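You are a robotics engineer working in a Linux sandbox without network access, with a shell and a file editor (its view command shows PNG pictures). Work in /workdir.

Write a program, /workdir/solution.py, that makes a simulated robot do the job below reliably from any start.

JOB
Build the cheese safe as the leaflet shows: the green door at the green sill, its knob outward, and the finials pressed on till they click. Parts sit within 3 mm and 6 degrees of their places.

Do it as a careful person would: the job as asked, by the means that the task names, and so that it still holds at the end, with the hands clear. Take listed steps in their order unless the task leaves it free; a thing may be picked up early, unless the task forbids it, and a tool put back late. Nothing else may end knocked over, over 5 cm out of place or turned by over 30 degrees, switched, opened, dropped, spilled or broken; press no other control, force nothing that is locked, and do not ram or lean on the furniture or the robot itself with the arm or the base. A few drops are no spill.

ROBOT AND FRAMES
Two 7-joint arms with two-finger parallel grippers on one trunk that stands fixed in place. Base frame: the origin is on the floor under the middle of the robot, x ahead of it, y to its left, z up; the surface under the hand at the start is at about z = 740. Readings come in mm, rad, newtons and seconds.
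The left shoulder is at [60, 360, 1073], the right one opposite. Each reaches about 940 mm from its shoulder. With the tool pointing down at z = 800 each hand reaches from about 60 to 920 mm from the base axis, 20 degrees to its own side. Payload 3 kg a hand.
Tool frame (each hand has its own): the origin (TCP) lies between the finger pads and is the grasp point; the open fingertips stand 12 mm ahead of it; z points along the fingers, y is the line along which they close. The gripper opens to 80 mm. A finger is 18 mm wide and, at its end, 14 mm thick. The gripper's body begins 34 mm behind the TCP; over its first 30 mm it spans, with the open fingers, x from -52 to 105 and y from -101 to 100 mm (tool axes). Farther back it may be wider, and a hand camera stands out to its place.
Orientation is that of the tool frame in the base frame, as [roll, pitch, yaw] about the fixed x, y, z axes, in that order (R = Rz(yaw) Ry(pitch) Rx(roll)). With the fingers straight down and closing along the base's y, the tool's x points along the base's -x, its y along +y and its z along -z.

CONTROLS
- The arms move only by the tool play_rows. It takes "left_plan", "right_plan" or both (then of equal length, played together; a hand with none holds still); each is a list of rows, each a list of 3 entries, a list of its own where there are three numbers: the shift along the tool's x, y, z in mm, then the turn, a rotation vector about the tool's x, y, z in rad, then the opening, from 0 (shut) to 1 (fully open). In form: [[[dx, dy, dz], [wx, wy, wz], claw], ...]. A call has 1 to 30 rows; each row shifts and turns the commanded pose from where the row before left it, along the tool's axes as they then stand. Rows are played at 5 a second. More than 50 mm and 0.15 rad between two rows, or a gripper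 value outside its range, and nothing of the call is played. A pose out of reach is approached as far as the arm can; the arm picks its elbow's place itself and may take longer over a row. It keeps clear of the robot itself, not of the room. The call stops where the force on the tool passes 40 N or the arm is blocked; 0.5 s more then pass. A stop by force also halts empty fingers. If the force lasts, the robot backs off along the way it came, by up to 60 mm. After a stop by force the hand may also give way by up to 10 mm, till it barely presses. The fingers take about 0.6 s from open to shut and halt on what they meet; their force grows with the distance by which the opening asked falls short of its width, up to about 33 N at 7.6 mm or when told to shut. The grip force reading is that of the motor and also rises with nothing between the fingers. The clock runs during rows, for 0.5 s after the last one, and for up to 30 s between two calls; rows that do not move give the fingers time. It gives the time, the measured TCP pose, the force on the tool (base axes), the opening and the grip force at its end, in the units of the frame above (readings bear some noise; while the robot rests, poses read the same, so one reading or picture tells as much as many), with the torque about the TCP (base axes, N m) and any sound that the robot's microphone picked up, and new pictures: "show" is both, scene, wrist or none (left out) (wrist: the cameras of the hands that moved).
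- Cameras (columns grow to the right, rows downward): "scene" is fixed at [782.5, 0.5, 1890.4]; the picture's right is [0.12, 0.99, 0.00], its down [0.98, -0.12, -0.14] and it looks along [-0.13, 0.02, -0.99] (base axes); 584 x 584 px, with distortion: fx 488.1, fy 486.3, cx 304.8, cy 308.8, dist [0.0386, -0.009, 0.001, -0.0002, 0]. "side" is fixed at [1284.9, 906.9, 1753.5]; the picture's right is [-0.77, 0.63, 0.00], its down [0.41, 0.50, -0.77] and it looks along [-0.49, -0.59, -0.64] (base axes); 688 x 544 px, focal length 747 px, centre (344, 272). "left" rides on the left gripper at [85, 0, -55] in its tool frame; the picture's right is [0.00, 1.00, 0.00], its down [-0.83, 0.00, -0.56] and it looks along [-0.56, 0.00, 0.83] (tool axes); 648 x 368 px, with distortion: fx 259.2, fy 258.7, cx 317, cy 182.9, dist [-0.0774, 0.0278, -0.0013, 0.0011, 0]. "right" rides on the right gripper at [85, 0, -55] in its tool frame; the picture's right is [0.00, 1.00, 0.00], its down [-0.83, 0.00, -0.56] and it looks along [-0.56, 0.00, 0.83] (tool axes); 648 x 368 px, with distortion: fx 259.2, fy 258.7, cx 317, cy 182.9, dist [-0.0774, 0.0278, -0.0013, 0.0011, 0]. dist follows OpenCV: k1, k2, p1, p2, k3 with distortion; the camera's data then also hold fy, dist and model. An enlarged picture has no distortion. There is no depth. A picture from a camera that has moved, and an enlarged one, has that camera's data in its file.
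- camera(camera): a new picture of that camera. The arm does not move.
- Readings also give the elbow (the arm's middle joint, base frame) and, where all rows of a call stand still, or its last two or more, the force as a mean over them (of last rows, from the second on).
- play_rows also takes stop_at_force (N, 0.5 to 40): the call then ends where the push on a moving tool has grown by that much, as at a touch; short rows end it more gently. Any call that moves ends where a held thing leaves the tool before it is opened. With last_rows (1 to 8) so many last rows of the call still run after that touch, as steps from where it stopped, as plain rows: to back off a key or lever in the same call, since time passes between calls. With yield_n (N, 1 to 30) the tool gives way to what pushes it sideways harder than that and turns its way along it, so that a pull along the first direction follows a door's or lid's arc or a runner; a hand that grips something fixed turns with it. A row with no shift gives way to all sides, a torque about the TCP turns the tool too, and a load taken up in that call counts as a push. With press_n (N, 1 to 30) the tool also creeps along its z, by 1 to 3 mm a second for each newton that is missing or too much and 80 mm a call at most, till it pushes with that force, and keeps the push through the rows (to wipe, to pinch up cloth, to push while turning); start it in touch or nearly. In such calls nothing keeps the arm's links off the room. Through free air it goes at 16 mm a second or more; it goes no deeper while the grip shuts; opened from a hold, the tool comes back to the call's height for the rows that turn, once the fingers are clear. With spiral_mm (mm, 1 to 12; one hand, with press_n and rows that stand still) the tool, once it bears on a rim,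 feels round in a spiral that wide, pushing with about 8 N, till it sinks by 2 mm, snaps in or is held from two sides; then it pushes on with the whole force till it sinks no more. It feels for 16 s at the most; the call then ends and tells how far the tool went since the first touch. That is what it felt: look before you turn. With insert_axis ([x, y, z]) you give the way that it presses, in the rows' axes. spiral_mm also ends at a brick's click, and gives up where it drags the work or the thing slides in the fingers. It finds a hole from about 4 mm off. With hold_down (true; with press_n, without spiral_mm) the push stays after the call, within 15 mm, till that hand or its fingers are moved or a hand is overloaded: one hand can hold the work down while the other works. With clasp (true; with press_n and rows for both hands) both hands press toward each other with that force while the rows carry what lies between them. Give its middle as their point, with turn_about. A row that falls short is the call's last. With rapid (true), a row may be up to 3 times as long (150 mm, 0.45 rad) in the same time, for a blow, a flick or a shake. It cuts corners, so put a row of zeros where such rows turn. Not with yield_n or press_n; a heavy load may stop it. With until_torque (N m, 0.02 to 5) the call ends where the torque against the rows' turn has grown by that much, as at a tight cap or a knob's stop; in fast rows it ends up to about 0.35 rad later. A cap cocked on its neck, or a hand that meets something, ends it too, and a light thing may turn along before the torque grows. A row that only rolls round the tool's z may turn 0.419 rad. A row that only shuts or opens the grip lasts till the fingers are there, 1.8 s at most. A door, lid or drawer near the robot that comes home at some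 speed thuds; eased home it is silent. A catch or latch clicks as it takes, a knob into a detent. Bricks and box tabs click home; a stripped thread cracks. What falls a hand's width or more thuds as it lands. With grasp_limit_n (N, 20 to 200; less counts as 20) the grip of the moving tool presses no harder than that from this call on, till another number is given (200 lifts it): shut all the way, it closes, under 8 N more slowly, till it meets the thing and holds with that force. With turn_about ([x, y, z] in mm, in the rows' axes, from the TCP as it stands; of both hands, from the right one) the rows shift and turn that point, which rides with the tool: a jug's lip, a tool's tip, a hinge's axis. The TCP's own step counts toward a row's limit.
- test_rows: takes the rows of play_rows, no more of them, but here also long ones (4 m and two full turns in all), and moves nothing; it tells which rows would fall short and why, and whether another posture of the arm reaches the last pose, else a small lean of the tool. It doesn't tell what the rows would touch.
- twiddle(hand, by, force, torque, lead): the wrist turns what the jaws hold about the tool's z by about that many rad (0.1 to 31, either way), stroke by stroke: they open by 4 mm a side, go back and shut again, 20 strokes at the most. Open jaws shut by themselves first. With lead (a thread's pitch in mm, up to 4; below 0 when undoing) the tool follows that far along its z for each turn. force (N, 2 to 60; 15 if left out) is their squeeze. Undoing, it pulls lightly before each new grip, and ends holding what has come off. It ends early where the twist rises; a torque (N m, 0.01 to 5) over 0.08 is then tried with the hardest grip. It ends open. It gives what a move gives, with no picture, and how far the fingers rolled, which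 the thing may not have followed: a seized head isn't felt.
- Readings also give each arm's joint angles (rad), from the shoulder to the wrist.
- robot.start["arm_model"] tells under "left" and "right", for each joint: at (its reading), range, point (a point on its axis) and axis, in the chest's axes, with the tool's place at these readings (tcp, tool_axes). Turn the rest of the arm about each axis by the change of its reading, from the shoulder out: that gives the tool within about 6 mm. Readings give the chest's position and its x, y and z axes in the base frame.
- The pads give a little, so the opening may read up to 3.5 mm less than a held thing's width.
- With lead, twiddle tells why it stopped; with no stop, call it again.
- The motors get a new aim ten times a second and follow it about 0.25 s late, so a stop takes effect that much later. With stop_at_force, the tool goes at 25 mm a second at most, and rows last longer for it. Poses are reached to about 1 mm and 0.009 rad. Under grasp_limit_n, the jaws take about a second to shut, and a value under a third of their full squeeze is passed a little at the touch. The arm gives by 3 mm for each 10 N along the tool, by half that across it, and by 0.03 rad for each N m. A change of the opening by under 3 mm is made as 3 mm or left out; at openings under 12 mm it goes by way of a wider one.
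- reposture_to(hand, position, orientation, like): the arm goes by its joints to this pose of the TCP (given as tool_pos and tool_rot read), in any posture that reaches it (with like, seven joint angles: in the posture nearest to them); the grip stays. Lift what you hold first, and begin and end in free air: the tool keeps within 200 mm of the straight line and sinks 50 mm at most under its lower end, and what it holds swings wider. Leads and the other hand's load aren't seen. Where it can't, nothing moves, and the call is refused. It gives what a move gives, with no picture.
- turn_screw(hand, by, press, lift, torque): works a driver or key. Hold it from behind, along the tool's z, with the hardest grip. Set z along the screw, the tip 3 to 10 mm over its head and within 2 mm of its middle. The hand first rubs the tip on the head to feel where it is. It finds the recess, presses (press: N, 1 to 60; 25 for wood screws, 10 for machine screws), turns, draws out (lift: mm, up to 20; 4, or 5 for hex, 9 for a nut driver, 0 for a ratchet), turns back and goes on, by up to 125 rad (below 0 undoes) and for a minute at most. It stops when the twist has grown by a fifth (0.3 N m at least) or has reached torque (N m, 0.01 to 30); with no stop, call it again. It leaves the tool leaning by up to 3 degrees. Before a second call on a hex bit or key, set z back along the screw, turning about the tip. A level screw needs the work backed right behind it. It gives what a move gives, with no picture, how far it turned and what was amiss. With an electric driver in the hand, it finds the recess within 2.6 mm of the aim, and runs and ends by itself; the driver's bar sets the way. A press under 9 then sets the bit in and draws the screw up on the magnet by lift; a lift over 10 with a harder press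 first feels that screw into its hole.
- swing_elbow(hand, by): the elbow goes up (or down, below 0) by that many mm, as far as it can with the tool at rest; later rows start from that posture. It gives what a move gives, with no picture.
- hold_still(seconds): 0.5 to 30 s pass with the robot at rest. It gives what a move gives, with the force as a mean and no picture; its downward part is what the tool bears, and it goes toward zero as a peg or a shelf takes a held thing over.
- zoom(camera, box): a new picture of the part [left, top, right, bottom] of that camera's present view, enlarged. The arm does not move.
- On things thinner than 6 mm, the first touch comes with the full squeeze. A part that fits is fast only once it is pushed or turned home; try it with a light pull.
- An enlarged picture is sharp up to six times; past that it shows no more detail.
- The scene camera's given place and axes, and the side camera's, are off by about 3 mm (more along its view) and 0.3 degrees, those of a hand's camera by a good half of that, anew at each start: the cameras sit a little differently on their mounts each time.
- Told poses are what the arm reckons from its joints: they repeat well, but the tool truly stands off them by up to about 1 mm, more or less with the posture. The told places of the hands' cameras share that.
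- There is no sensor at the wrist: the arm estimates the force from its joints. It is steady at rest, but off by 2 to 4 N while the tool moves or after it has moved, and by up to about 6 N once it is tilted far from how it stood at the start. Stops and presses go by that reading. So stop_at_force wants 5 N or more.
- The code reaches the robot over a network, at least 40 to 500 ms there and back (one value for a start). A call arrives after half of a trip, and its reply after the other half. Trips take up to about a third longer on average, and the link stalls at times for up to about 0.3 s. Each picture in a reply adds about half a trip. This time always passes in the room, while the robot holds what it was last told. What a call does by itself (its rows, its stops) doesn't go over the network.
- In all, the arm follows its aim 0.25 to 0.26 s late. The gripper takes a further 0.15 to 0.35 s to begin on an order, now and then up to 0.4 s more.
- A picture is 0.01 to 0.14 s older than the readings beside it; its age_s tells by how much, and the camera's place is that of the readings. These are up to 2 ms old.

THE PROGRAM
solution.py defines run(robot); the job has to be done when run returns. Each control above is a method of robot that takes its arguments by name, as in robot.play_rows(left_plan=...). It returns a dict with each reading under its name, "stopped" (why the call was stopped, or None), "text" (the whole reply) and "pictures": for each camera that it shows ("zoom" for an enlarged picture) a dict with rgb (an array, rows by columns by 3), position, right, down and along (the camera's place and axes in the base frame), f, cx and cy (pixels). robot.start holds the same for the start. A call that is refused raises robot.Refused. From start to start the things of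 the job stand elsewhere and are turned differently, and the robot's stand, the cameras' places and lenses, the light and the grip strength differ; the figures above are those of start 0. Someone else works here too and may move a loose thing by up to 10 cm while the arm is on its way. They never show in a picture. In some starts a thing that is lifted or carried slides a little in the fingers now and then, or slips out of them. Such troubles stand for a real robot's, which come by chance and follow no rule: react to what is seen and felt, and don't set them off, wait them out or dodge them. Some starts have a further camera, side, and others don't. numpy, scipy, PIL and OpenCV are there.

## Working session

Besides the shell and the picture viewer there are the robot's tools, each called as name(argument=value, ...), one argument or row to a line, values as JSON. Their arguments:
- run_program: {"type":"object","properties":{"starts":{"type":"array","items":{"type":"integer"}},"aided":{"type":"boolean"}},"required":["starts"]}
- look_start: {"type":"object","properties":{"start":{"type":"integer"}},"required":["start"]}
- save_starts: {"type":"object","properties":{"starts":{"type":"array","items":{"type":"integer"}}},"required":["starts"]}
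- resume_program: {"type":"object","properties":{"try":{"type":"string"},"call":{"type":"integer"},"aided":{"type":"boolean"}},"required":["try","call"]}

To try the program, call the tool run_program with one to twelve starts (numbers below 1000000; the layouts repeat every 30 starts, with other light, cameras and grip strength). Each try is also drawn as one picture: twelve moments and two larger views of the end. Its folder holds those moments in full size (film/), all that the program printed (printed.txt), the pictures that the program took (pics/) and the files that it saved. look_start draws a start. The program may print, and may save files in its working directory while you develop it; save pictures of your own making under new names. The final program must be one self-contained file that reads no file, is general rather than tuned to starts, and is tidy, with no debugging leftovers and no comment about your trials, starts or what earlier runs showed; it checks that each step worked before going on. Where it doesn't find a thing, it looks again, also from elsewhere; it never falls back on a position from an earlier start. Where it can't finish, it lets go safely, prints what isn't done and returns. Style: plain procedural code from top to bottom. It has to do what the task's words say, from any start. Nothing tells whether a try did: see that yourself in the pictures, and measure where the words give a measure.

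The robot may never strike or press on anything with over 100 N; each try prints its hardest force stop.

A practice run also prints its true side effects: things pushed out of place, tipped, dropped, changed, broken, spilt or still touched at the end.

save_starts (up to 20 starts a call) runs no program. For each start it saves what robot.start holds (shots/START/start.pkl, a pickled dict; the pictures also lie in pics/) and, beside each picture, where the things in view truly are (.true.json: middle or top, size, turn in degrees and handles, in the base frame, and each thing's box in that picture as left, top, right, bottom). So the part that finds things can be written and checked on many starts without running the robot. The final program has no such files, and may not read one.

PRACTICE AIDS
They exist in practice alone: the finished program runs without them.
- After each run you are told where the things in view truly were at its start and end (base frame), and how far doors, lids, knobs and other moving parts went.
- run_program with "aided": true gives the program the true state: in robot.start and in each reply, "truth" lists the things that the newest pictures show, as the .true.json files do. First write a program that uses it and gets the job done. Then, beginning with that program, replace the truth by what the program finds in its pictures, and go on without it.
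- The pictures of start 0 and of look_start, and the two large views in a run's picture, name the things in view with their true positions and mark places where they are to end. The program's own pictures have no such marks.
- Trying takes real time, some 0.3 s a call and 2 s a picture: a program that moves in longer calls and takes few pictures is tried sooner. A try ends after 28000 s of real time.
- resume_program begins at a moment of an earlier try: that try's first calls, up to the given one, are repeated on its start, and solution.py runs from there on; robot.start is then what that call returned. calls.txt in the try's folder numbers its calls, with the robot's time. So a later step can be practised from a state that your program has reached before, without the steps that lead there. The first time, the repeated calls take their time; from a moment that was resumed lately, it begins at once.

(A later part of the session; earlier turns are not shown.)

```bash
cd /workdir && cat src/e_motion.py src/f_find.py
```

```text
# ---------------------------------------------------------------- moving and looking

FAST, SLOW, GENTLE = 45.0, 9.0, 3.0   # mm a row


class Trouble(Exception):
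    """A step did not go as it should."""


def reading(hand, what):
    return STATE["reading"][f"{hand}_{what}"]


def tool(hand):
    return frame(Rotation.from_euler("xyz", reading(hand, "tool_rot")).as_matrix(), reading(hand, "tool_pos"))


def set_pose(name, pose):
    """Notes where a thing is, and takes along what it bears."""
    change = pose @ inverse(THINGS[name]["pose"])
    THINGS[name]["pose"] = pose
    for other, thing in THINGS.items():
        if thing["on"] == name:
            set_pose(other, change @ thing["pose"])


def held_by(hand):
    return next((name for name, thing in THINGS.items() if thing["on"] == hand), None)


def note(hand, reply, aim=None):
    """Takes in a reply. Rows start from the commanded pose, which readings tell only roughly, so it is reckoned along."""
    before = tool(hand)
    STATE["reading"] = reply
    STATE["clicks"] += any(word in str(reply.get("heard")) for word in ("snap", "click"))
    now, held = tool(hand), held_by(hand)
    if held:
        set_pose(held, now @ inverse(before) @ THINGS[held]["pose"])
    if aim is not None and reading(hand, "force")[2] > 7:
        STATE["aim"][hand] = aim
    elif aim is None or np.abs(now[:3, 3] - aim[:3, 3]).max() > 1.1 or apart(now, aim)[1] > 0.8:
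        STATE["aim"][hand] = now
    else:
        STATE["aim"][hand] = shift(*(0.2 * (now[:3, 3] - aim[:3, 3]))) @ aim
    if held and reading(hand, "width") < 2:
        del THINGS[held]
        raise Trouble(f"the {held} slipped out of the fingers")


def play(hand, poses, step=FAST, rests=1, **options):
    """Leads the tool through the poses; gives why it was stopped, or None."""
    claw, at, rows, aims = STATE["opening"][hand] / OPEN, STATE["aim"][hand], [], []
    for pose in poses:
        mm, degrees = apart(at, pose)
        count = int(max(1, np.ceil(mm / step), np.ceil(degrees / min(step / 4, 8))))
        way, spin = (pose[:3, 3] - at[:3, 3]) / count, rotvec(at[:3, :3].T @ pose[:3, :3]) / count
        for _ in range(count):
            rows.append([(at[:3, :3].T @ way).tolist(), spin.tolist(), claw])
            at = frame(at[:3, :3] @ Rotation.from_rotvec(spin).as_matrix(), at[:3, 3] + way)
            aims.append(at)
    rows += [[[0, 0, 0], [0, 0, 0], claw]] * rests
    aims += [at] * rests
    for first in range(0, len(rows), 30):
        reply = STATE["robot"].play_rows(**{f"{hand}_plan": rows[first:first + 30]}, **options)
        free = not reply["stopped"] and "press_n" not in options and "yield_n" not in options
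        note(hand, reply, aims[first:first + 30][-1] if free else None)
        if reply["stopped"]:
            return reply["stopped"]
    return None


def reaches(hand, poses):
    """Whether the arm says that it can follow the poses from where it stands."""
    steps = [inverse(a) @ b for a, b in zip([STATE["aim"][hand], *poses], poses)]
    reply = STATE["robot"].test_rows(**{f"{hand}_plan": [[s[:3, 3].tolist(), rotvec(s[:3, :3]).tolist(), 1] for s in steps]})
    return "every row is in reach" in reply["text"]


def move(hand, *poses, step=FAST):
    """A move through free air."""
    stopped = play(hand, poses, step)
    if not stopped and apart(tool(hand), poses[-1])[0] > 3:
        stopped = play(hand, poses[-1:], step)
    if stopped or apart(tool(hand), poses[-1])[0] > 6:
        raise Trouble(f"the {hand} hand did not get where it should: {stopped or 'it fell short'}")


def feel_to(hand, pose, force, step=4.0):
    """A slow move that ends at a touch; gives how many mm were left."""
    play(hand, [pose], step, stop_at_force=force)
    return apart(tool(hand), pose)[0]


def set_jaws(hand, opening):
    STATE["opening"][hand] = opening
    if play(hand, [], rests=2):
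        play(hand, [], rests=2)


def rise(hand, z, step=FAST):
    if STATE["aim"][hand][2, 3] < z - 1:
        move(hand, at_height(STATE["aim"][hand], z), step=step)


def travel(hand, pose, posture=None):
    """Takes an empty hand, high over everything, to a pose in a fresh posture."""
    start = STATE["aim"][hand]
    if start[2, 3] < aloft(hand, start)[2, 3] - 3:
        play(hand, [at_height(start, max(start[2, 3], CLEAR)), aloft(hand, start)])
    if tool(hand)[2, 3] < HIGH - 25:
        raise Trouble(f"the {hand} hand cannot rise")
    if abs(reading(hand, "width") - STATE["opening"][hand]) > 5:
        set_jaws(hand, STATE["opening"][hand])
    if posture is None:
        postures, costs = postures_for(STATE["arm"][hand], pose[None])
        posture = postures[0, costs.argmin()]
    try:
        note(hand, STATE["robot"].reposture_to(
            hand=hand, position=pose[:3, 3].tolist(), like=posture.tolist(),
            orientation=Rotation.from_matrix(pose[:3, :3]).as_euler("xyz").tolist()))
    except STATE["robot"].Refused:
        move(hand, pose)
    if apart(tool(hand), pose)[0] > 6:
        raise Trouble(f"the {hand} hand did not get where it should: {STATE['reading']['stopped']}")


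def park(hand):
    pose = shift(350, 650 if hand == "left" else -650, HIGH + 80) @ DOWN
    if apart(tool(hand), pose)[0] > 20:
        travel(hand, pose)


def other_hand(hand):
    return HANDS[hand == "left"]


def camera_view(camera):
    """What the camera would see now, without a picture."""
    view = STATE["camera"][camera]
    return dict(view, pose=tool(camera) @ view["pose"]) if camera in HANDS else view


def look(camera, points=None):
    """A new picture; with points, an enlarged one of the part that holds them."""
    if points is None:
        picture = STATE["robot"].camera(camera=camera)["pictures"][camera]
    else:
        view = camera_view(camera)
        pixels = np.clip(project(view, points), 0, view["size"])
        half = np.minimum(np.maximum(np.ptp(pixels, axis=0), view["size"] / 6) / 2, view["size"] / 2)
        middle = np.clip((pixels.min(0) + pixels.max(0)) / 2, half, view["size"] - half)
        corners = [int(round(v)) for v in (*(middle - half), *(middle + half))]
        picture = STATE["robot"].zoom(camera=camera, box=corners)["pictures"]["zoom"]
    view = as_view(picture, STATE["correction"].get(camera, (0, 0, 0)))
    view["hands"] = [b for hand in HANDS for b in placed(tool(hand), finger_boxes(reading(hand, "width")) + (PALM if hand != camera else []))]
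    view["hiders"] = view["hands"] + [b for name in map(held_by, HANDS) if name for b in boxes_of(name)]
    return view


def boxes_of(name, which="bulk"):
    return placed(THINGS[name]["pose"], SHAPES[THINGS[name]["kind"]][which])


def room_of(name, margin=0):
    """The corners of the room that a thing takes, with a margin round it."""
    return corners_of([(pose, half + margin) for pose, half in boxes_of(name)])


def look_round(points, count, hands=HANDS):
    """Enlarged pictures of the points from several sides, by the hand that gets there most easily."""
    middle, obstacles = points.mean(0), obstacles_but()
    poses = np.array([shift(middle[0], middle[1], max(HIGH, middle[2] + 170)) @ turn("z", yaw) @ shift(-back, 0, 0) @ DOWN
                      for yaw in range(0, 360, 30) for back in (-20, 40, 120)])
    eyes = carry_each(poses, STATE["camera"]["left"]["pose"][:3, 3])
    blockers = [b for b in obstacles if not hidden(middle, middle[None] + 1e-3, [(b[0], b[1] + 8)])[0]]
    unseen = np.array([hidden(eye, (points + middle) / 2, blockers).mean() for eye in eyes])
    costs = {hand: pose_costs(hand, poses, OPEN, obstacles) + 6 * unseen + variety(len(poses)) for hand in hands}
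    hand = min(hands, key=lambda h: np.sort(np.minimum(costs[h], 9))[:12].sum())
    cost, views = costs[hand], []
    park(other_hand(hand))
    STATE["opening"][hand] = OPEN
    for _ in range(count):
        best = np.argmin(cost + np.array([apart(tool(hand), pose)[1] for pose in poses]) / 400)
        if not np.isfinite(cost[best]):
            raise Trouble("no hand can look there")
        travel(hand, poses[best])
        views.append(look(hand, points))
        cost = cost + 20 * np.maximum(0.55 - np.linalg.norm(unit(eyes - middle) - unit(eyes[best] - middle), axis=1), 0)
    return views


def calibrate(hand):
    """Finds from the hand's own fingers how far its camera sits off the told place."""
    model = shape([(FINGER_EDGES + [0, reading(hand, "width") / 2, 0]) * [1, side, 1] for side in (-1, 1)])
    view = look(hand, carry(tool(hand), np.concatenate([model["edges"][:, 0] + d for d in (-6, 6)])))
    seen, support = fit([dict(view, hiders=[])], model, tool(hand), (5, 5, 5, 0, 0, 0))
    if support > 0.45:
        STATE["correction"][hand] = (tool(hand)[:3, 3] - seen[:3, 3]) @ view["pose"][:3, :3]


def begin(robot):
    STATE.update(robot=robot, reading=robot.start, correction={}, camera={}, clicks=0, setbacks=0, dice=np.random.default_rng(0))
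    THINGS.clear()
    STATE["arm"] = {hand: arm_model(robot.start, hand) for hand in HANDS}
    STATE["aim"] = {hand: tool(hand) for hand in HANDS}
    STATE["opening"] = {hand: OPEN for hand in HANDS}
    for camera, picture in robot.start["pictures"].items():
        view = as_view(picture)
        STATE["camera"][camera] = dict(view, pose=inverse(tool(camera)) @ view["pose"]) if camera in HANDS else view


# ---------------------------------------------------------------- finding the things

PARTS = [f"post {k}" for k in (1, 2, 3, 4)] + [f"panel {k}" for k in (1, 2, 3)] + ["door", "roof"] + [f"finial {k}" for k in (1, 2, 3, 4)]
# How far a part may sit off in the fingers (tool axes, mm and degrees).
PLAY = {"post": (2.5, 1.5, 4, 1, 3, 1), "panel": (4, 1.5, 4, 1, 3.5, 1), "door": (4, 1.5, 4, 1, 3.5, 1),
        "roof": (3, 2, 4, 2, 3.5, 4), "finial": (3, 2, 4, 2, 6, 2)}
# How each large thing is searched for: its shape, its height, its turns, and points on it of a known colour.
FULL_RACK = combined([(RACK, np.eye(4))] + [(model, shift(x, y, z)) for x in RACK_SLOTS for model, y, z in ((POST, 100, 26), (PANEL, -40, 12))])
SEARCHES = {
    "floor": (FLOOR, FLOOR_THICK, 360, [(97, y, 0) for y in range(-44, 45, 11)], cool),
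    "roof": (ROOF, BOARD_THICK + 10, 90, [(x, y, 55) for x in (-7, 7) for y in (-7, 7)], green),
    "rack": (FULL_RACK, 0, 360, [(RACK_SLOTS[-1], y, 145) for y in range(-100, 21, 20)], green),
    "board": (BOARD, 0, 180, [], green),
    "leaflet": (LEAFLET, 0, 360, [(96 - 134 * k, y, 264 * k) for k in (0.1, 0.5, 0.9) for y in (-195, -100, 0, 100, 195)], white)}


def add_thing(name, kind, pose):
    THINGS[name] = {"kind": kind, "pose": pose, "on": None}


def named(*kinds):
    return [name for name, thing in THINGS.items() if thing["kind"] in kinds]


def built():
    return [name for name, thing in THINGS.items() if "seat" in thing]


def loose(kind):
    return [name for name in named(kind) if name not in built()]


def missing(*kinds):
    return [name for name in PARTS if name.split()[0] in kinds and name not in THINGS]


def upright(name):
    return lean(THINGS[name]["pose"]) < 8


def boxes_but(*names):
    """The boxes of all things that stand about, but these."""
    return [b for name, thing in THINGS.items() if name not in names + ("leaflet",) and thing["on"] not in HANDS for b in boxes_of(name)]


def survey(round_number):
    """Pictures of the whole table from both hands, which then stand aside, and from the fixed cameras."""
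    views = []
    for hand, side in zip(HANDS, (1, -1)):
        park(other_hand(hand))
        STATE["opening"][hand] = OPEN
        for x, yaw in ((520, 0), (660, -160 * side)):
            travel(hand, shift(x, side * (200 + 90 * (round_number % 3)), HIGH + 110) @ turn("z", yaw) @ DOWN)
            views.append(look(hand))
        park(hand)
    return views + [look(camera) for camera in STATE["camera"] if camera not in HANDS]


def find(kind, views, near=None):
    """The pose of a large thing, or None."""
    model, height, turns, marks, colour = SEARCHES[kind]
    found = []
    for guess in search(views, model, shift(0, 0, TABLE + height), range(0, turns, 3), marks, colour, near):
        pose, support = fit(views, model, guess, (8, 8, 3, 0, 0, 4))
        if support > 0.24 and (not marks or colour_at(views, carry(pose, marks), colour) > 0.35):
            found.append((support, at_height(pose, TABLE + height)))
    return max(found, key=lambda f: f[0])[1] if found else None


def find_kit(views, patient):
    """Finds the floor, the rack with its parts, the roof on its board and the leaflet."""
    poses = {kind: find(kind, views) for kind in ("floor", "roof", "rack")}
    for kind, radius in (("board", 130), ("leaflet", 400)):
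        poses[kind] = None if poses["roof"] is None else find(kind, views, (poses["roof"][:3, 3], radius))
    for kind, pose in poses.items():
        if pose is None and (kind != "leaflet" or patient):
            raise Trouble(f"the {kind} was not found")
    if carry(inverse(poses["board"]), poses["roof"][:3, 3])[0] > 0:
        poses["board"] = poses["board"] @ turn("z", 180)
    for kind, pose in poses.items():
        if pose is not None:
            add_thing(kind, kind, pose)
    for k, x in enumerate(RACK_SLOTS, 1):
        add_thing(f"post {k}", "post", poses["rack"] @ shift(x, 100, 26))
        add_thing(*((f"panel {k}", "panel") if k < 4 else ("door", "door")), poses["rack"] @ shift(x, -40, 12))


def find_finials(views):
    """Notes roughly where the loose finials are."""
    for name in loose("finial"):
        del THINGS[name]
    sill = placed(THINGS["floor"]["pose"], [box((84, 110), (-55, 55), (-8, 8))])
    green_things = [(pose, half + 3) for name in named("door", "roof", "leaflet", "finial") for pose, half in boxes_of(name)]
    spots = green_spots(views, TABLE + 23, sill + green_things)
    for name, spot in zip(missing("finial"), spots):
        add_thing(name, "finial", shift(*(spot - FINIAL_MIDDLE)))


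def refit(name, views, spread, axes=None, starts=None, least=0.28):
    """Puts right what is noted of a thing that should be about where it was, or at one of the starts."""
    thing = THINGS[name]
    if thing["on"] in HANDS:
        views = [dict(view, hiders=view["hands"]) for view in views]
    pose, support = best_fit(views, SHAPES[thing["kind"]], starts or [thing["pose"]], spread, axes, boxes_but(name))
    if support < least:
        raise Trouble(f"the {name} is not where it was")
    set_pose(name, pose)


def refit_held(name, view):
    """Finds how a held thing sits in the fingers; it may have slid down or tipped in them."""
    thing, hand = THINGS[name], tool(THINGS[name]["on"])
    starts = [raised(hand @ turn("y", tip) @ inverse(hand) @ thing["pose"], -slide) for slide in (0, 7, 14, 21, 28) for tip in (0, -7, 7)]
    refit(name, [view], PLAY[thing["kind"]], hand, starts)


def safe_shape():
    return combined([(SHAPES[THINGS[name]["kind"]], inverse(THINGS["floor"]["pose"]) @ THINGS[name]["pose"]) for name in ["floor"] + built()])


def refit_safe(views, guesses=(), spread=(5, 5, 2, 0, 0, 2.5)):
    floor = THINGS["floor"]["pose"]
    pose, support = best_fit(views, safe_shape(), [floor, *guesses], spread, None, boxes_but("floor", *built()))
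    if support < 0.28:
        raise Trouble("the safe is not where it was")
    set_pose("floor", pose)


def find_safe(views):
    """Finds the safe, as far as it is built, anywhere near where it was."""
    floor = THINGS["floor"]["pose"]
    yaws = heading(floor) + np.arange(-42, 43, 3)
    refit_safe(views, search(views, safe_shape(), shift(0, 0, TABLE + FLOOR_THICK), yaws, near=(floor[:3, 3], 150)), (8, 8, 3, 0, 0, 4))
    set_pose("floor", at_height(THINGS["floor"]["pose"], TABLE + FLOOR_THICK))


def read_grooves(name, views):
    """Fits a standing post and finds which way its grooves face."""
    pose, others = THINGS[name]["pose"], boxes_but(name)
    fits = [[fit([view], POST, pose @ turn("z", yaw), (6, 6, 1, 0, 0, 3), None, others) for view in views] for yaw in (0, 90, 180, 270)]
    best = max(fits, key=lambda found: sum(agreement([view], POST, f[0], others) for view, f in zip(views, found)))
    pose, support = max(best, key=lambda f: f[1])
    if support < 0.28:
        raise Trouble(f"the {name} is not where it was")
    THINGS[name].update(pose=pose, read=True)


def top_under(point, boxes):
    """The height of the first thing that lies under the point."""
    for z in np.arange(point[2], TABLE, -0.5):
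        if any((np.abs(carry(inverse(pose), [point[0], point[1], z])) <= half).all() for pose, half in boxes):
            return z
    return TABLE


def rest_finial(name):
    """Puts right the height and the lean of a finial that stands or lies on something level."""
    pose = THINGS[name]["pose"]
    middle, axis = carry(pose, FINIAL_MIDDLE), pose[:3, 2]
    level_axis, height = (UP, FINIAL_MIDDLE[2]) if lean(pose) < 12 else (unit(axis * [1, 1, 0]), 12)
    z = top_under(middle, [b for other in named("floor", "roof", "rack", "board") for b in boxes_of(other, "boxes")]) + height
    if axis @ level_axis > np.cos(12 * DEG) and abs(middle[2] - z) < 6:
        middle[2], axis = z, level_axis
    set_pose(name, along(axis, middle, -UP if axis[2] < 1 else (1, 0, 0)) @ shift(*-FINIAL_MIDDLE))


def inspect_finial(name):
    """Finds from two sides how a loose finial lies."""
    middle = carry(THINGS[name]["pose"], FINIAL_MIDDLE)
    pose = finial_in(look_round(middle + corners_of([box((-38, 38), (-38, 38), (-20, 20))]), 2), middle)
    if pose is None:
        raise Trouble(f"the {name} is not where it was")
    set_pose(name, pose)
    rest_finial(name)
```

```bash
cd /workdir && cat src/g_job.py
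```

```text
# ---------------------------------------------------------------- the job

def spins(step):
    return np.array([turn("z", a) for a in range(0, 360, step)])


def grips_of(height, yaws, tilts, turns, offset=0):
    """Grips at a height on a thing's axis, offset toward the camera; tilt 0 is along that axis, and above 0 the camera dips."""
    return [(min((tilt / 25) ** 2, 4), shift(0, 0, height) @ turn("z", yaw) @ DOWN @ shift(offset, 0, 0) @ turn("y", -tilt), turns)
            for yaw in yaws for tilt in tilts]


GRIPS = {"post": grips_of(135, (0, 90, 180, 270), (0, 15, -15, -30), spins(360)),
         "panel": grips_of(129, (90,), (0, 10, 20, -15, -30), spins(180), 22),
         "door": grips_of(129, (90, 270), (0, 10, 20, -15, -30), spins(360), 24),
         "roof": grips_of(30, (0,), (0, 15, -15, -30), spins(90)),
         "finial": grips_of(17, (0,), (0, 20, -20, -40), spins(30)) + [(2, shift(0, 0, 23) @ DOWN, spins(15))]}
SIDE_GRIPS = grips_of(16, (0,), (-60, -70, -80, -90), spins(180), -5.5) + grips_of(16, (0,), (60, 70, 80, 90), spins(180), 5.5)
STEEP_GRIPS = grips_of(16, (0,), (-105, -120, -135), spins(180), -5.5) + grips_of(16, (0,), (105, 120, 135), spins(180), 5.5)
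END_GRIPS = [(0, shift(0, 0, 16) @ turn("y", -90) @ turn("z", yaw) @ shift(0, 0, 5) @ DOWN @ turn("y", tilt), spins(360))
             for yaw in (90, 270) for tilt in (0, 10, -10, 20, -20, 30, -30)]
THICK = {"post": 24, "panel": 6, "door": 6, "roof": 26, "finial": 24}
ROOF_TOP = POST_HIGH + ROOF_THICK
SEATS = {"post": [shift(x, y, 0) @ turn("z", 90 * k) for k, (x, y) in enumerate(CORNERS)],
         "panel": [turn("z", yaw) @ shift(PITCH, 0, 0) for yaw in (90, 180, 270)],
         "door": [shift(PITCH, 0, 0)],
         "roof": [shift(0, 0, POST_HIGH)],
         "finial": [shift(x, y, ROOF_TOP) for x, y in CORNERS]}
LEDGES = [turn("z", yaw) @ shift(82, y, ROOF_TOP) for yaw in (0, 90, 180, 270) for y in (-25, 0, 25)]
# How high over its seat a part may first touch, and from how high it is measured against the safe.
ENTRY = {"post": TENON, "panel": PIN_TOP, "door": PIN_TOP, "roof": PIN_TOP - POST_HIGH, "finial": PIN_TOP - ROOF_TOP}
HOVER = {"post": 60, "panel": PIN_TOP + 12, "door": PIN_TOP + 12, "roof": 45, "finial": 30}
PROBES = [(0, 0), (0, 0), (1.5, 0), (-1.5, 0), (0, 1.5), (0, -1.5), (3, 0), (-3, 0), (1.5, 1.5), (-1.5, -1.5), (1.5, -1.5), (-1.5, 1.5),
          (0, 3), (0, -3), (4.5, 0), (-4.5, 0)]
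ROUNDS = 40           # how often the work may be taken up again in all
PATIENCE = 8          # and how often without a part coming into place


def free_seats(kind):
    taken = [THINGS[name].get("seat") for name in named(kind)]
    return [k for k in range(len(SEATS[kind])) if k not in taken]


def move_held(name, pose, step=FAST):
    """Moves the hand so that the thing it holds comes to the pose."""
    hand = THINGS[name]["on"]
    move(hand, pose @ inverse(THINGS[name]["pose"]) @ tool(hand), step=step)


def approach(name, plans):
    """Goes over the thing for the first plan that the arm can follow, and gives that plan."""
    for plan in islice(plans, 10):
        hand = plan["hand"]
        park(other_hand(hand))
        STATE["opening"][hand] = plan["opening"]
        travel(hand, aloft(hand, plan["pick"]), plan["posture"])
        if reaches(hand, plan["path"]):
            return plan
    raise Trouble(f"there is no way to move the {name}")


def take(name, plan):
    """Picks a thing up as planned, after a last look at it, and carries it over its goal."""
    hand, thing = plan["hand"], THINGS[name]
    on_thing = inverse(thing["pose"]) @ plan["pick"]
    hover = at_height(plan["pick"], room_of(name)[:, 2].max() + 32)
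    move(hand, at_height(hover, max(hover[2, 3], CLEAR)), hover, step=30)
    views = [look(hand, room_of(name, 10))]
    refit(name, views, (6, 6, 2, 0, 0, 0 if thing["kind"] == "finial" and upright(name) else 4), frame(None, room_of(name).mean(0)))
    if thing["kind"] == "finial":
        rest_finial(name)
    if name == "door" and agreement(views, KNOB, thing["pose"] @ turn("z", 180)) > max(agreement(views, KNOB, thing["pose"]), 0):
        set_pose(name, thing["pose"] @ turn("z", 180))
        raise Trouble("the door's knob is on its other side")
    pick = thing["pose"] @ on_thing
    move(hand, at_height(pick, hover[2, 3] - 10), step=SLOW)
    if feel_to(hand, pick, 10) > 3:
        raise Trouble(f"the fingers met something over the {name}")
    set_jaws(hand, 0)
    if abs(reading(hand, "width") - plan["thick"] + 1) > 3.5:
        raise Trouble(f"the fingers did not close on the {name}")
    thing.update(on=hand, pose=tool(hand) @ inverse(plan["grip"]))
    thing["way back"] = dict(plan, home=thing["pose"])
    move(hand, raised(STATE["aim"][hand], 25), step=6)
    rise(hand, plan["high"])
    move(hand, *plan["across"])


def measure(name, seat, earlier=()):
    """Measures the held part and, unless that hides it, the safe in one picture."""
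    hand, kind = THINGS[name]["on"], THINGS[name]["kind"]
    target = carry(THINGS["floor"]["pose"] @ seat, corners_of([box((-60, 60), (-60, 60), (0, ENTRY[kind]))]))
    view = look(hand, np.vstack([room_of(name, 8), target]))
    refit_held(name, view)
    if kind != "roof":
        refit_safe([*earlier, view])
    return view


def lower(name, goal, entry, probe=(0, 0)):
    """Lowers the held thing on to the goal, off by the probe, and tells whether it got there; if not, it is lifted clear again."""
    thing, hand = THINGS[name], THINGS[name]["on"]
    side = unit(tool(hand)[:3, 1] * [1, 1, 0])
    over = shift(*(probe[0] * np.cross(side, UP) + probe[1] * side + (entry + 4) * UP)) @ goal
    if feel_to(hand, over @ inverse(thing["pose"]) @ tool(hand), 10) < 2.5:
        miss = (over[:3, 3] - thing["pose"][:3, 3]) * [1, 1, 0]
        if np.abs(miss).max() > 0.6:
            move(hand, shift(*miss) @ STATE["aim"][hand])
        feel_to(hand, raised(STATE["aim"][hand], -entry - 13), 8)
    height = thing["pose"][2, 3] - goal[2, 3]
    if abs(height) > 6:
        move(hand, raised(STATE["aim"][hand], max(entry + 6 - height, 6)), step=SLOW)
    if height < -6:
        raise Trouble(f"there is nothing under the {name}")
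    return height < 6


def let_go(name, opening):
    hand = THINGS[name]["on"]
    THINGS[name]["on"] = None
    set_jaws(hand, opening)
    move(hand, raised(STATE["aim"][hand], 40), step=SLOW)


def note_seat(name):
    """Counts a part as built if it sits in a free seat, and tells whether it does."""
    thing = THINGS[name]
    for k in free_seats(thing["kind"]):
        for pose in THINGS["floor"]["pose"] @ SEATS[thing["kind"]][k] @ GRIPS[thing["kind"]][0][2]:
            mm, degrees = apart(pose, thing["pose"])
            if mm < 6 and degrees < 20:
                thing.update(pose=pose, on="floor", seat=k)
                STATE["setbacks"] = 0
                return True
    return False


def check_seat(name, views):
    """Looks whether a part that was let go sits in its seat or has stuck higher up."""
    thing = THINGS[name]
    starts = [raised(thing["pose"], height) for height in (0, *np.arange(10, min(ENTRY[thing["kind"]], 30) + 5, 6))]
    refit(name, views, (3, 3, 3, 1, 1, 0 if thing["kind"] == "finial" else 2), None, starts, 0.2)
    return note_seat(name)


def press(hand, clicks, forces):
    """Pushes down from a light touch, harder and harder, till there is one more click."""
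    touch = STATE["aim"][hand]
    for force in forces:
        if STATE["clicks"] == clicks:
            play(hand, [raised(touch, -force * 0.3)], step=1.5)
    play(hand, [touch], step=GENTLE)
    return STATE["clicks"] > clicks


def press_head(name):
    """Presses a finial that sits on its pin home with the shut fingertips."""
    head = carry(THINGS[name]["pose"], [0, 0, FINIAL_HIGH + 12])
    poses = np.array([shift(*head) @ turn("z", yaw) @ DOWN @ turn("y", tilt) for tilt in (0, 15, -15, 30) for yaw in range(0, 360, 30)])
    costs = np.array([pose_costs(hand, poses, 0, obstacles_but(name)) + np.repeat([0, 1, 1, 3], 12) + variety(48) for hand in HANDS])
    which, best = np.unravel_index(costs.argmin(), costs.shape)
    hand, pose, clicks = HANDS[which], poses[best], STATE["clicks"]
    park(other_hand(hand))
    STATE["opening"][hand] = 0
    travel(hand, aloft(hand, pose))
    move(hand, raised(pose, 40), raised(pose, 15), step=25)
    feel_to(hand, raised(pose, -4), 6, GENTLE)
    THINGS[name]["clicked"] = press(hand, clicks, (22, 30, 38, 48))
    move(hand, raised(STATE["aim"][hand], 30), step=SLOW)
    if not THINGS[name]["clicked"]:
        raise Trouble(f"the {name} did not click")


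def set_in(name, plan):
    """Feels the held part into its seat, lets go and checks it."""
    hand, thing, clicks = plan["hand"], THINGS[name], STATE["clicks"]
    kind = thing["kind"]
    seat = inverse(THINGS["floor"]["pose"]) @ plan["place"] @ inverse(plan["grip"])
    from_high = measure(name, seat)
    for attempt, probe in enumerate(PROBES):
        if attempt < 2 or attempt % 2 == 0:
            move_held(name, raised(THINGS["floor"]["pose"] @ seat, HOVER[kind] + 7 * (attempt % 3)), 25)
            measure(name, seat, [from_high] if kind == "finial" else [])
        if lower(name, THINGS["floor"]["pose"] @ seat, ENTRY[kind], probe):
            break
    else:
        raise Trouble(f"the {name} would not go in")
    thing["clicked"] = kind == "finial" and press(hand, clicks, (20, 28, 35))
    let_go(name, plan["opening"])
    thing["pose"] = THINGS["floor"]["pose"] @ seat
    if not check_seat(name, [look(hand, room_of(name, 15))]):
        raise Trouble(f"the {name} does not sit in its place")


def set_down(name, plan):
    """Sets the held thing down on the planned spot."""
    goal = plan["place"] @ inverse(plan["grip"])
    move_held(name, raised(goal, 40), 25)
    refit_held(name, look(plan["hand"], room_of(name, 15)))
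    if not lower(name, goal, 4):
        raise Trouble(f"something is in the way of the {name}")
    let_go(name, plan["opening"])


def put_back(name):
    """Returns a held thing to where it was taken; if that has failed before, sets it down where it is."""
    hand, plan = THINGS[name]["on"], THINGS[name].pop("way back", None)
    if plan:
        way = [at_height(plan["pick"], plan["high"]), *plan["across"]]
        nearest = np.argmin([sum(apart(pose, at_height(tool(hand), plan["high"]))) for pose in way])
        rise(hand, plan["high"], 20)
        move(hand, *way[nearest::-1])
        move_held(name, raised(plan["home"], 45), 25)
        any(lower(name, plan["home"], 18, probe) for probe in PROBES)
    feel_to(hand, raised(STATE["aim"][hand], TABLE - room_of(name)[:, 2].min()), 6)
    let_go(name, reading(hand, "width") + 14)


def free_hands():
    for hand in HANDS:
        if held_by(hand):
            put_back(held_by(hand))
        elif tool(hand)[2, 3] < CLEAR - 5:
            set_jaws(hand, min(max(STATE["opening"][hand], reading(hand, "width") + 12), OPEN))
            play(hand, [raised(STATE["aim"][hand], 40)], SLOW)


def plans_to_seats(name, seat_costs):
    kind = THINGS[name]["kind"]
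    goals = [(cost, THINGS["floor"]["pose"] @ SEATS[kind][k], k) for k, cost in seat_costs.items() if upright(name)]
    return carry_plans(name, GRIPS[kind], goals, THICK[kind], 20)


def plans_to_ledge(name):
    """Ways to stand a finial on the edge of the safe's roof."""
    goals = [(0, THINGS["floor"]["pose"] @ ledge, None) for ledge in LEDGES]
    return carry_plans(name, GRIPS["finial"] if upright(name) else SIDE_GRIPS, goals, THICK["finial"], 14)


def barred_later(name, pose):
    """Whether a finial at this pose could not be taken once the safe is roofed."""
    now = {other: thing["pose"] for other, thing in THINGS.items()}
    for kind, seats in SEATS.items():
        for other, seat in zip([other for other in named(kind) if other != name], seats):
            THINGS[other]["pose"] = THINGS["floor"]["pose"] @ seat
    THINGS[name]["pose"] = pose
    barred = next(plans_to_ledge(name), {"cost": np.inf})["cost"] > 8
    for other, pose in now.items():
        THINGS[other]["pose"] = pose
    return barred


def plans_aside(name):
    """Ways to put a finial down in the open, on or beside the roof board, with its head up or toward the robot."""
    board = THINGS["board"]["pose"]
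    side = np.sign(carry(inverse(board), THINGS["floor"]["pose"][:3, 3])[1])
    spots = [carry(board, (x, -side * 180, 0)) for x in (10, 90)] + [carry(board, (118, -side * y, BOARD_THICK)) for y in (0, 70)]
    rests = [np.eye(4)] if upright(name) else [shift(0, 0, 12) @ turn("z", yaw) @ turn("y", 90) @ shift(*-FINIAL_MIDDLE) for yaw in range(0, 360, 45)]
    poses = np.array([shift(*spot) @ rest for spot in spots for rest in rests])
    room = gaps(poses, FINIAL["bulk"], boxes_but(name, "board"))
    goals = [(0, pose, None) for gap, pose in zip(room, poses) if gap > 20 and not barred_later(name, pose)]
    yield from carry_plans(name, GRIPS["finial"] if upright(name) else SIDE_GRIPS + STEEP_GRIPS, goals, THICK["finial"], 12)
    yield from carry_plans(name, END_GRIPS, goals, FINIAL_HIGH, 12)


def carry_out(name, plans):
    plan = approach(name, plans)
    STATE["in work"] = name
    take(name, plan)
    if plan["label"] is None:
        set_down(name, plan)
    else:
        set_in(name, plan)
    STATE["in work"] = None


def next_pair(kind):
    """Shares out the free seats so that all are within reach; gives the hardest part and what each seat costs it."""
    names, seats = loose(kind), free_seats(kind)
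    costs = np.array([[next(plans_to_seats(name, {k: 0}), {"cost": 50})["cost"] for k in seats] for name in names])
    row, column = max(zip(*linear_sum_assignment(costs)), key=lambda pair: costs[pair] % 50)
    return names[row], {k: 0 if k == seats[column] else 10 for k in seats}


def place_next(kind):
    unread = [name for name in loose("post") if not THINGS[name].get("read")]
    views = look_round(np.vstack([room_of(name) for name in unread]), 2) if unread else []
    for name in unread:
        read_grooves(name, views)
    name, seat_costs = next_pair(kind)
    if kind == "roof":
        refit_safe(look_round(room_of("floor") + [0, 0, 100], 2, [next(plans_to_seats(name, seat_costs), {"hand": "left"})["hand"]]))
    carry_out(name, plans_to_seats(name, seat_costs))


def place_finials():
    for name in loose("finial"):
        inspect_finial(name)
    while loose("finial"):
        ways = [lambda name: plans_to_seats(name, dict.fromkeys(free_seats("finial"), 0)), plans_to_ledge, plans_aside]
        way, name = next(((way, name) for way in ways for name in loose("finial") if next(way(name), None)), (None, None))
        if way is None:
            raise Trouble("there is no way to take the next finial")
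        carry_out(name, way(name))
        if name not in built():
            inspect_finial(name)
    for name in named("finial"):
        if not THINGS[name].get("clicked"):
            press_head(name)


def clear_strays():
    """Moves aside each finial that lies too close to the floor, as far as the fingers can get at it yet."""
    for name in loose("finial"):
        if np.abs(carry(inverse(THINGS["floor"]["pose"]) @ THINGS[name]["pose"], FINIAL_MIDDLE)[:2]).max() < 230:
            inspect_finial(name)
            plans = list(islice(plans_aside(name), 10)) if barred_later(name, THINGS[name]["pose"]) else []
            if plans:
                carry_out(name, plans)


def draw_floor_near():
    """Slides the floor to the middle between rack and roof board, near enough for both arms."""
    floor, rack = THINGS["floor"]["pose"], THINGS["rack"]["pose"]
    middle = (rack[:3, 3] + THINGS["roof"]["pose"][:3, 3]) / 2
    if built() or floor[0, 3] < max(rack[0, 3] - 35, 600) + 30:
        return
    home = shift(max(rack[0, 3] - 35, 600), middle[1], floor[2, 3]) @ turn("z", heading(rack) + np.round((heading(floor) - heading(rack)) / 90) * 90)
    grips = np.array([shift(0, 0, 12) @ turn("z", yaw) @ DOWN for yaw in (0, 90, 180, 270)])
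    costs = np.array([pose_costs(hand, raised(floor, 8) @ grips, OPEN, obstacles_but("floor")) + pose_costs(hand, raised(home, 8) @ grips, OPEN, obstacles_but("floor"))
                      for hand in HANDS])
    which, best = np.unravel_index(costs.argmin(), costs.shape)
    hand, grip = HANDS[which], grips[best]
    park(other_hand(hand))
    STATE["opening"][hand] = OPEN
    travel(hand, at_height(home @ grip, HIGH))
    move(hand, raised(floor @ grip, 190))
    find_safe([look(hand, room_of("floor", 60))])
    if apart(floor, THINGS["floor"]["pose"])[0] > 12:
        return
    floor = THINGS["floor"]["pose"]
    move(hand, raised(floor @ grip, 15), step=30)
    feel_to(hand, raised(floor @ grip, -6), 6, GENTLE)
    play(hand, [], rests=5, press_n=20)
    before = tool(hand)
    play(hand, [home @ inverse(floor) @ STATE["aim"][hand]], step=5, press_n=20)
    moved = tool(hand) @ inverse(before) @ floor
    set_pose("floor", shift(*moved[:2, 3], floor[2, 3]) @ turn("z", heading(moved)))
    play(hand, [raised(STATE["aim"][hand], 25)], step=SLOW)
    move(hand, raised(STATE["aim"][hand], 170))
    find_safe([look(hand, room_of("floor", 80))])


def take_stock(round_number):
    """Looks over the table for the safe and for each part whose place is in doubt."""
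    views = survey(round_number)
    if not THINGS:
        find_kit(views, round_number < 2)
    else:
        find_safe(views)
    name = STATE.pop("in work", None)
    if name in THINGS and name not in built():
        close = look_round(room_of(name, 15), 2)
        try:
            check_seat(name, close)
        except Trouble:
            del THINGS[name]
    for name in missing("post", "panel", "door", "roof"):
        find_stray(name, views)
    find_finials(views)


def find_stray(name, views):
    pose = find("roof", views) if name == "roof" else None
    if pose is None:
        raise Trouble(f"the {name} was not found")
    add_thing(name, "roof", pose)


def build():
    for _ in range(4):
        draw_floor_near()
    if loose("roof"):
        clear_strays()
    for kind in ("post", "panel", "door", "roof"):
        while loose(kind):
            place_next(kind)
    place_finials()
    if missing("finial"):
        raise Trouble("a finial was not found")


def run(robot):
    begin(robot)
    for hand in HANDS:
        calibrate(hand)
    for round_number in range(ROUNDS):
        try:
            free_hands()
            take_stock(round_number)
            build()
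            break
        except (Trouble, robot.Refused) as trouble:
            print("Taking stock again:", trouble)
            STATE["setbacks"] += 1
        if STATE["setbacks"] > PATIENCE:
            break
    for step in (free_hands, free_hands, lambda: park("left"), lambda: park("right")):
        try:
            step()
        except (Trouble, robot.Refused) as trouble:
            print("While drawing back:", trouble)
    undone = [name for name in PARTS if name not in built() or (name in named("finial") and not THINGS[name].get("clicked"))]
    print("Not in place: " + ", ".join(undone) if undone else "The cheese safe is built.")
```

```bash
cd /workdir && cat dev/a_log.py dev/c_diag.py dev/y_grip.py dev/b_truth.py lib.py t19.py t22.py t15.py t16.py; ls runs; ls runs/020_start0 runs/019_start18
```

```text
# ================================================================ DEV
import pickle, time as _time
_print=print
_LOG=open('log.txt','w')
def print(*a,**k):
    _print(*a,file=_LOG,flush=True)
    if not str(a[0]).startswith((' ','#','TRUTH','FOUND','KEYS')): _print(*a,f"#{DEV['n']}")
DEV={'seen':set(),'n':0,'pic':0,'fits':[],'t0':_time.time()}
def _show(T): return f"{np.round(T[:3,3],1).tolist()} y{heading(T):.1f} l{lean(T):.1f}"
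class _Robot:
    def __init__(s,r): s.r=r; s.start=r.start; s.Refused=r.Refused
    def __getattr__(s,n):
        f=getattr(s.r,n)
        def g(**k):
            DEV['n']+=1
            try: r=f(**k)
            except s.r.Refused as e:
                print(f"    #{DEV['n']} {n} REFUSED {str(e)[:200]}"); raise
            if n=='test_rows':
                if 'every row is in reach' not in r['text']: print('    test_rows',r['text'][:400].replace('\n',' / '))
                DEV['tr']=1; return r
            DEV.setdefault('calls',[]).append((n,k,{a:b for a,b in r.items() if a not in('pictures','truth')}))
            for c,p in (r.get('pictures') or {}).items(): p['tag']=DEV['pic']; DEV['pic']+=1
            if 'truth' in r and r['truth']:
                DEV['truth']=r['truth']
                new=[x for x in r['truth'] if 'centre' in x and (x['name'],str(x['centre']),x.get('tilt')) not in DEV['seen']]
                DEV['seen']|={(x['name'],str(x['centre']),x.get('tilt')) for x in new}
                if not r.get('pictures'): new=[x for x in new if min(np.linalg.norm(np.array(x['centre'])-r[h+'_tool_pos']) for h in HANDS)>110]
                if new: print(f"      true#{DEV['n']}",'; '.join(f"{x['name'].split()[-1]} {[int(v) for v in x['centre']]} {x.get('yaw') or 0:.0f}"+(f" t{x['tilt']:.0f}" if x.get('tilt') else '') for x in new))
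            ex=[l for l in r['text'].split('\n') if l and not l.startswith(('left_','right_','chest','time','left joints','right joints','truth','stops so far'))]
            if n in('play_rows','reposture_to','hold_still') and (r['stopped'] or ex):
                h='left' if 'left_plan' in k or k.get('hand')=='left' else 'right'
                print(f"    #{DEV['n']} {h[0]} {r[h+'_tool_pos']} F{r[h+'_force']} w{r[h+'_width']} {({a:b for a,b in k.items() if 'plan' not in a and a!='insert_axis'} if n=='play_rows' else n)} | "+' / '.join(ex).replace('the force on the tool changed by as much as was asked','TOUCH').replace("; the commanded pose now lies on the row's line, as far along as the tool got",'')[:260])
            return r
        return g
_as_view=as_view
def as_view(p,correction=(0,0,0)):
    v=_as_view(p,correction); v['tag']=p.get('tag'); return v
_fit=fit
def fit(views,model,pose,spread,axes=None,others=()):
    P,s=_fit(views,model,pose,spread,axes,others)
    if not DEV.get('quiet'):
        A=pose if axes is None else axes; D=inverse(A)@P@inverse(pose)@A
        kind=next((k for k,m in SHAPES.items() if m is model),'comb')
        print(f"    fit{len(DEV['fits'])} {kind} {[v.get('tag') for v in views]} s{s:.2f} d{np.round(D[:3,3],1).tolist()} r{np.round(rotvec(D[:3,:3])/DEG,1).tolist()} -> {_show(P)}")
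        DEV['fits'].append(dict(views=[{k:x for k,x in v.items() if k!='rgb'} for v in views],model=kind if kind!='comb' else model,pose=pose,spread=spread,axes=axes,others=others,result=P))
    return P,s
_approach=approach
def approach(name,plans):
    p=_approach(name,plans)
    print(f"#{DEV['n']} t{STATE['reading']['time']:.0f} plan {name}:", f"{p['hand']} c{p['cost']:.1f} to {p['label']} tilt {lean(p['pick']@DOWN):.0f}/{lean(p['place']@DOWN):.0f} yaw {heading(p['pick']@DOWN):.0f}/{heading(p['place']@DOWN):.0f} q{p['posture'].round(1).tolist()} w{p['thick']}")
    return p
_run=run
def run(robot):
    for c,p in robot.start['pictures'].items(): p['tag']=f'000_{c}'
    DEV['truth']=robot.start.get('truth'); DEV['seen']={(x['name'],str(x.get('centre')),x.get('tilt')) for x in DEV['truth'] or []}
    try: _run(_Robot(robot))
    finally:
        pickle.dump(DEV['fits'],open('fits.pkl','wb')); pickle.dump(DEV['calls'],open('calls.pkl','wb')); print('calls',DEV['n'],'sim',STATE['reading']['time'],'real',round(_time.time()-DEV['t0']))
def _truth_dump(tag):
    t=[]
    for c in STATE['camera']:
        if c not in HANDS: STATE['robot'].camera(camera=c); t+=DEV['truth'] or []
    t={(x['name'],str(x.get('centre'))):x for x in t}.values()
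    print('TRUTH',tag,'; '.join(f"{x['name'].split()[-1]} {[int(v) for v in x['centre']]} {x.get('yaw') or 0:.0f}"+(f" t{x['tilt']}" if x.get('tilt') else '') for x in t if 'centre' in x and x['name'].split()[-1] in('floor','post','panel','door','roof','finial')))
_ts=take_stock
def take_stock(n):
    DEV['quiet']=n==0
    try: _ts(n)
    finally:
        DEV['quiet']=False
        if n: _truth_dump('at stock'); pickle.dump((THINGS,STATE['arm']),open(f'things{n}.pkl','wb'))
    print('FOUND','; '.join(f"{n} {_show(t['pose'])}" for n,t in THINGS.items() if 'seat' not in t and (n.split()[0] not in('post','panel','door') or t['pose'][2,2]<.99)))
_find=find
def find(kind,views,near=None):
    P=_find(kind,views,near)
    m=SEARCHES[kind]
    print('    find',kind,None if P is None else (round(_fit(views,m[0],P,(1,1,3,0,0,.5))[1],2), float(round(colour_at(views,carry(P,m[3]),m[4]),2)) if m[3] else ''))
    return P
_rg=read_grooves
def read_grooves(name,views):
    DEV['quiet']=True
    try: _rg(name,views)
    finally: DEV['quiet']=False
    P=THINGS[name]['pose']; print('    grooves',name,_show(P))
_fi=finial_in
def finial_in(views,point):
    DEV['quiet']=True; P=_fi(views,point); DEV['quiet']=False
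    print('    finial_in',[v['tag'] for v in views],np.round(point).tolist(),None if P is None else (np.round(carry(P,[0,0,16.5]),1).tolist(),np.round(P[:3,2],2).tolist()))
    return P
_bf=best_fit
def best_fit(views,model,starts,spread,axes=None,others=()):
    q=DEV.get('quiet'); DEV['quiet']=True
    P,s=_bf(views,model,starts,spread,axes,others); DEV['quiet']=q
    pose=starts[0]; A=pose if axes is None else axes; D=inverse(A)@P@inverse(pose)@A
    kind=next((k for k,m in SHAPES.items() if m is model),'comb')
    print(f"    fit{len(DEV['fits'])} {kind}{'' if len(starts)==1 else 'H' if len(starts)==15 else '*'} {[v.get('tag') for v in views]} s{s:.2f} d{np.round(D[:3,3],1).tolist()} r{np.round(rotvec(D[:3,:3])/DEG,1).tolist()} -> {_show(P)}")
    if len(starts)==15 and (apart(D,np.eye(4))[0]>5 or apart(D,np.eye(4))[1]>4): print(f"SLID {kind} #{DEV['n']} s{s:.2f} d{np.round(D[:3,3],1).tolist()} r{np.round(rotvec(D[:3,:3])/DEG,1).tolist()}")
    DEV['fits'].append(dict(views=[{k:x for k,x in v.items() if k!='rgb'} for v in views],model=kind if kind!='comb' else model,pose=pose,starts=starts,spread=spread,axes=axes,others=others,result=P))
    return P,s
PATIENCE=2
def _run(robot):
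    begin(robot)
    for hand in HANDS: calibrate(hand)
    take_stock(0)
    GRIPS['panel']=grips_of(107,(90,),(0,),spins(180),22)
    for k in range(10):
        name=loose('panel')[-1]
        try:
            plan=approach(name,plans_to_seats(name,{0:0,1:0,2:0})); plan['thick']=4
            take(name,plan); h=plan['hand']
            look('scene'); tp=tool(h)[:3,3]
            t=min((x for x in DEV['truth'] if 'panel' in x['name'] and 'gauze' in x['name']),key=lambda x:np.linalg.norm(np.array(x['centre'])-tp))
            refit_held(name,look(h,room_of(name,30)))
            print('carry',k,'w',reading(h,'width'),'off',(np.array(t['centre'])-tp).round(),t['tilt'],'seen',(carry(THINGS[name]['pose'],[0,0,69])-tp).round())
            put_back(name)
        except Trouble as e:
            print('T',e,STATE['reading']['time'])
            if name not in THINGS: 
                if not loose('panel'): break
            else: free_hands()
def survey():
    for hand,y in (('left',230),('right',-230)):
        travel(hand,shift(560,y,1200)@DOWN)
    t=[]
    for hand in HANDS: look(hand); t+=DEV['truth']
    for hand in HANDS: park(hand)
    look('scene'); t+=DEV['truth']
    t=list({(x['name'],str(x['centre'])):x for x in t}.values())
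    P=lambda x,z,d=0: shift(x['centre'][0],x['centre'][1],z)@turn('z',x['yaw']+d)
    g=lambda n:[x for x in t if n in x['name']]
    door=g('door')[0]; rack=P(door,740,-90)@shift(-111,40,0)
    THINGS['rack']=dict(kind='rack',pose=rack,on=None)
    THINGS['floor']=dict(kind='floor',pose=P(g('floor')[0],764,-90),on=None)
    roof=P(g('roof')[0],762,-90); THINGS['roof']=dict(kind='roof',pose=roof,on=None)
    THINGS['board']=dict(kind='board',pose=roof@shift(30,0,-22),on=None)
    THINGS['leaflet']=dict(kind='leaflet',pose=roof@shift(-243,50,-22),on=None)
    for k,(x,y) in enumerate(zip(RACK_SLOTS,(0,90,180,90))):
        THINGS[f'post{k}']=dict(kind='post',pose=rack@shift(x,100,26)@turn('z',y),on='rack')
        THINGS[f'panel{k}' if k<3 else 'door']=dict(kind='panel' if k<3 else 'door',pose=rack@shift(x,-40,12),on='rack')
    for k,x in enumerate(g('finial')):
        THINGS[f'finial{k}']=dict(kind='finial',pose=P(x,752) if x['tilt']<20 else P(x,764,90)@turn('y',90)@shift(0,0,-16.5),on=None)
import glob,pickle,json,time
for _f in sorted(glob.glob('/workdir/src/*.py')): exec(compile(open(_f).read(),_f,'exec'))
from PIL import Image
def L(f): return pickle.load(open(f,'rb'))
def draw(view,items,scale=1,others=()):
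    im=cv2.resize(np.clip(view['rgb'],0,255).astype(np.uint8),None,fx=scale,fy=scale,interpolation=cv2.INTER_CUBIC)
    for (m,T),col in zip(items,[(0,255,255),(255,0,255),(255,255,255),(0,0,255)]*9):
        P,_=edge_points(view,m,T,others,1500)
        for u in project(view,P): cv2.circle(im,tuple(np.rint((u*scale-.5)*8).astype(int)),6,col,-1,cv2.LINE_AA,3)
    return im
def tile(ims,out,cols):
    w=max(i.shape[1] for i in ims);h=max(i.shape[0] for i in ims)
    W=Image.new('RGB',(cols*w,(len(ims)+cols-1)//cols*h))
    for k,i in enumerate(ims): W.paste(Image.fromarray(i),(k%cols*w,k//cols*h))
    W.save(out)
def show(T): return f"{np.round(T[:3,3],2).tolist()} yaw {heading(T):.2f} lean {lean(T):.2f}"
def runs(n): return sorted(glob.glob(f"/workdir/runs/{n}" if "_" in str(n) else f"/workdir/runs/{int(n):03d}_*"))[0]+"/"
def picture(d,tag):
    if isinstance(tag,int): tag=[f.split('/')[-1][:-5] for f in sorted(glob.glob(d+'pics/*.json'),key=lambda f:int(f.split('/')[-1].split('_')[0])) if '/000_' not in f and 'true' not in f][tag]
    p=json.load(open(d+'pics/'+tag+'.json')); p['rgb']=np.array(Image.open(d+'pics/'+tag+'.png').convert('RGB')); return p
def loadfit(n,k):
    d=runs(n); f=dict(L(d+'fits.pkl')[k])
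    f['views']=[dict(v,rgb=as_view(picture(d,v['tag']))['rgb']) for v in f['views']]
    if isinstance(f['model'],str): f['model']=SHAPES[f['model']]
    return f
from lib import *
import lib,sys
T,arm=L(runs(sys.argv[1])+'things.pkl'); THINGS.update(T); STATE['arm']=arm
for n in loose('finial'):
    print(n,show(THINGS[n]['pose']),THINGS[n]['pose'][:3,2].round(2))
    obst=obstacles_but(n)
    for label,G,th in (('side',SIDE_GRIPS,38),('steep',STEEP_GRIPS,36),('end',END_GRIPS,45)):
        P=np.concatenate([THINGS[n]['pose']@t@g for c,g,t in G])
        print(label,hand_gaps(P,th,obst).round(1),pose_costs('left',P,th,obst).round(1))
    board = THINGS["board"]["pose"]
    side = np.sign(carry(inverse(board), THINGS["floor"]["pose"][:3, 3])[1])
    spots = [carry(board, (x, -side * 180, 0)) for x in (10, 90)] + [carry(board, (118, -side * y, BOARD_THICK)) for y in (0, 70)]
    rests=[shift(0, 0, 12) @ turn("z", yaw) @ turn("y", 90) @ shift(*-FINIAL_MIDDLE) for yaw in range(0, 360, 45)]
    for s in spots: print(s.round(),[int(barred_later(n,shift(*s)@r)) for r in rests])
from lib import *
import lib,sys
def survey_views(n,first=2):
    d=runs(n); C=L(d+'calls.pkl'); F=L(d+'fits.pkl'); views=[]
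    pics=[c for c in C if c[0] in('camera','zoom')]
    corr={}
    for h,f in zip(HANDS,F[:2]): corr[h]=(f['pose'][:3,3]-f['result'][:3,3])@f['views'][0]['pose'][:3,:3]
    for k in range(first,first+6):
        if pics[k][0]!='camera': break
        v=as_view(picture(d,k),corr.get(pics[k][1]['camera'],(0,0,0))); views.append(v)
    return views
if __name__=='__main__':
  _fit=fit
  for n in sys.argv[1:]:
    views=survey_views(n); out=[]
    def f2(*a,**k):
        P,s=_fit(*a,**k); out.append(round(s,2)); return P,s
    lib.fit=f2; THINGS.clear(); t=time.time()
    try: find_kit(views,True)
    except Trouble as e: print(e)
    print(n,len(views),[out[i:i+4] for i in range(0,len(out),4)],round(time.time()-t))
    out.clear(); t=time.time(); find_safe(views); print('   safe',out,round(time.time()-t,1))
from lib import *
import sys
d=runs(sys.argv[1]); C=L(d+'calls.pkl'); n0=int(sys.argv[2])
for i,(n,k,r) in list(enumerate(C))[n0:(int(sys.argv[3]) if len(sys.argv)>3 else None)]:
    h='left' if 'left_plan' in k or k.get('hand')=='left' or k.get('camera')=='left' else 'right'
    if n in('zoom','camera'): print(i,n,k); continue
    print(i,n,h,len(k.get(h+'_plan',[])),r[h+'_tool_pos'],np.round(r[h+'_tool_rot'],2).tolist(),'q',np.round(r[h+'_joint angles'],2).tolist(),r[h+'_force'],r[h+'_width'],r['stopped'],[l for l in r['text'].split('\n') if l and not l.startswith(('left_','right_','chest','time','left joints','right joints','truth','stops so far'))])
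from lib import *
import sys
d=runs(sys.argv[1]); C=L(d+'calls.pkl')
for i,(n,k,r) in list(enumerate(C))[int(sys.argv[2]):int(sys.argv[3])]:
    h='left' if 'left_plan' in k or k.get('hand')=='left' or k.get('camera')=='left' else 'right'
    if n in('zoom','camera'): print(i,n,k); continue
    T=frame(Rotation.from_euler('xyz',r[h+'_tool_rot']).as_matrix(),r[h+'_tool_pos'])
    print(i,len(k.get(h+'_plan',[])),r[h+'_tool_pos'],r[h+'_tool_rot'],'tip',carry(T,[0,0,147]).round(1),r[h+'_force'],r[h+'_torque'],bool(r['stopped']))
003_start0
004_start0
005_start0
006_start0
007_start0
008_start6
009_start0
010_start0
011_start0
012_start1
012_start2
012_start3
012_start4
013_start1
013_start2
013_start3
013_start4
014_start18
014_start3
014_start5
014_start6
015_start18
015_start3
015_start5
015_start6
016_start5
017_start5
018_start18
018_start3
018_start5
018_start6
019_start0
019_start18
020_start0
020_start6
runs/019_start18:
calls.pkl
calls.txt
film
film.png
fits.pkl
log.txt
pics
printed.txt
solution.py
things1.pkl
things2.pkl

runs/020_start0:
calls.pkl
calls.txt
film
film.png
fits.pkl
log.txt
pics
printed.txt
solution.py
```

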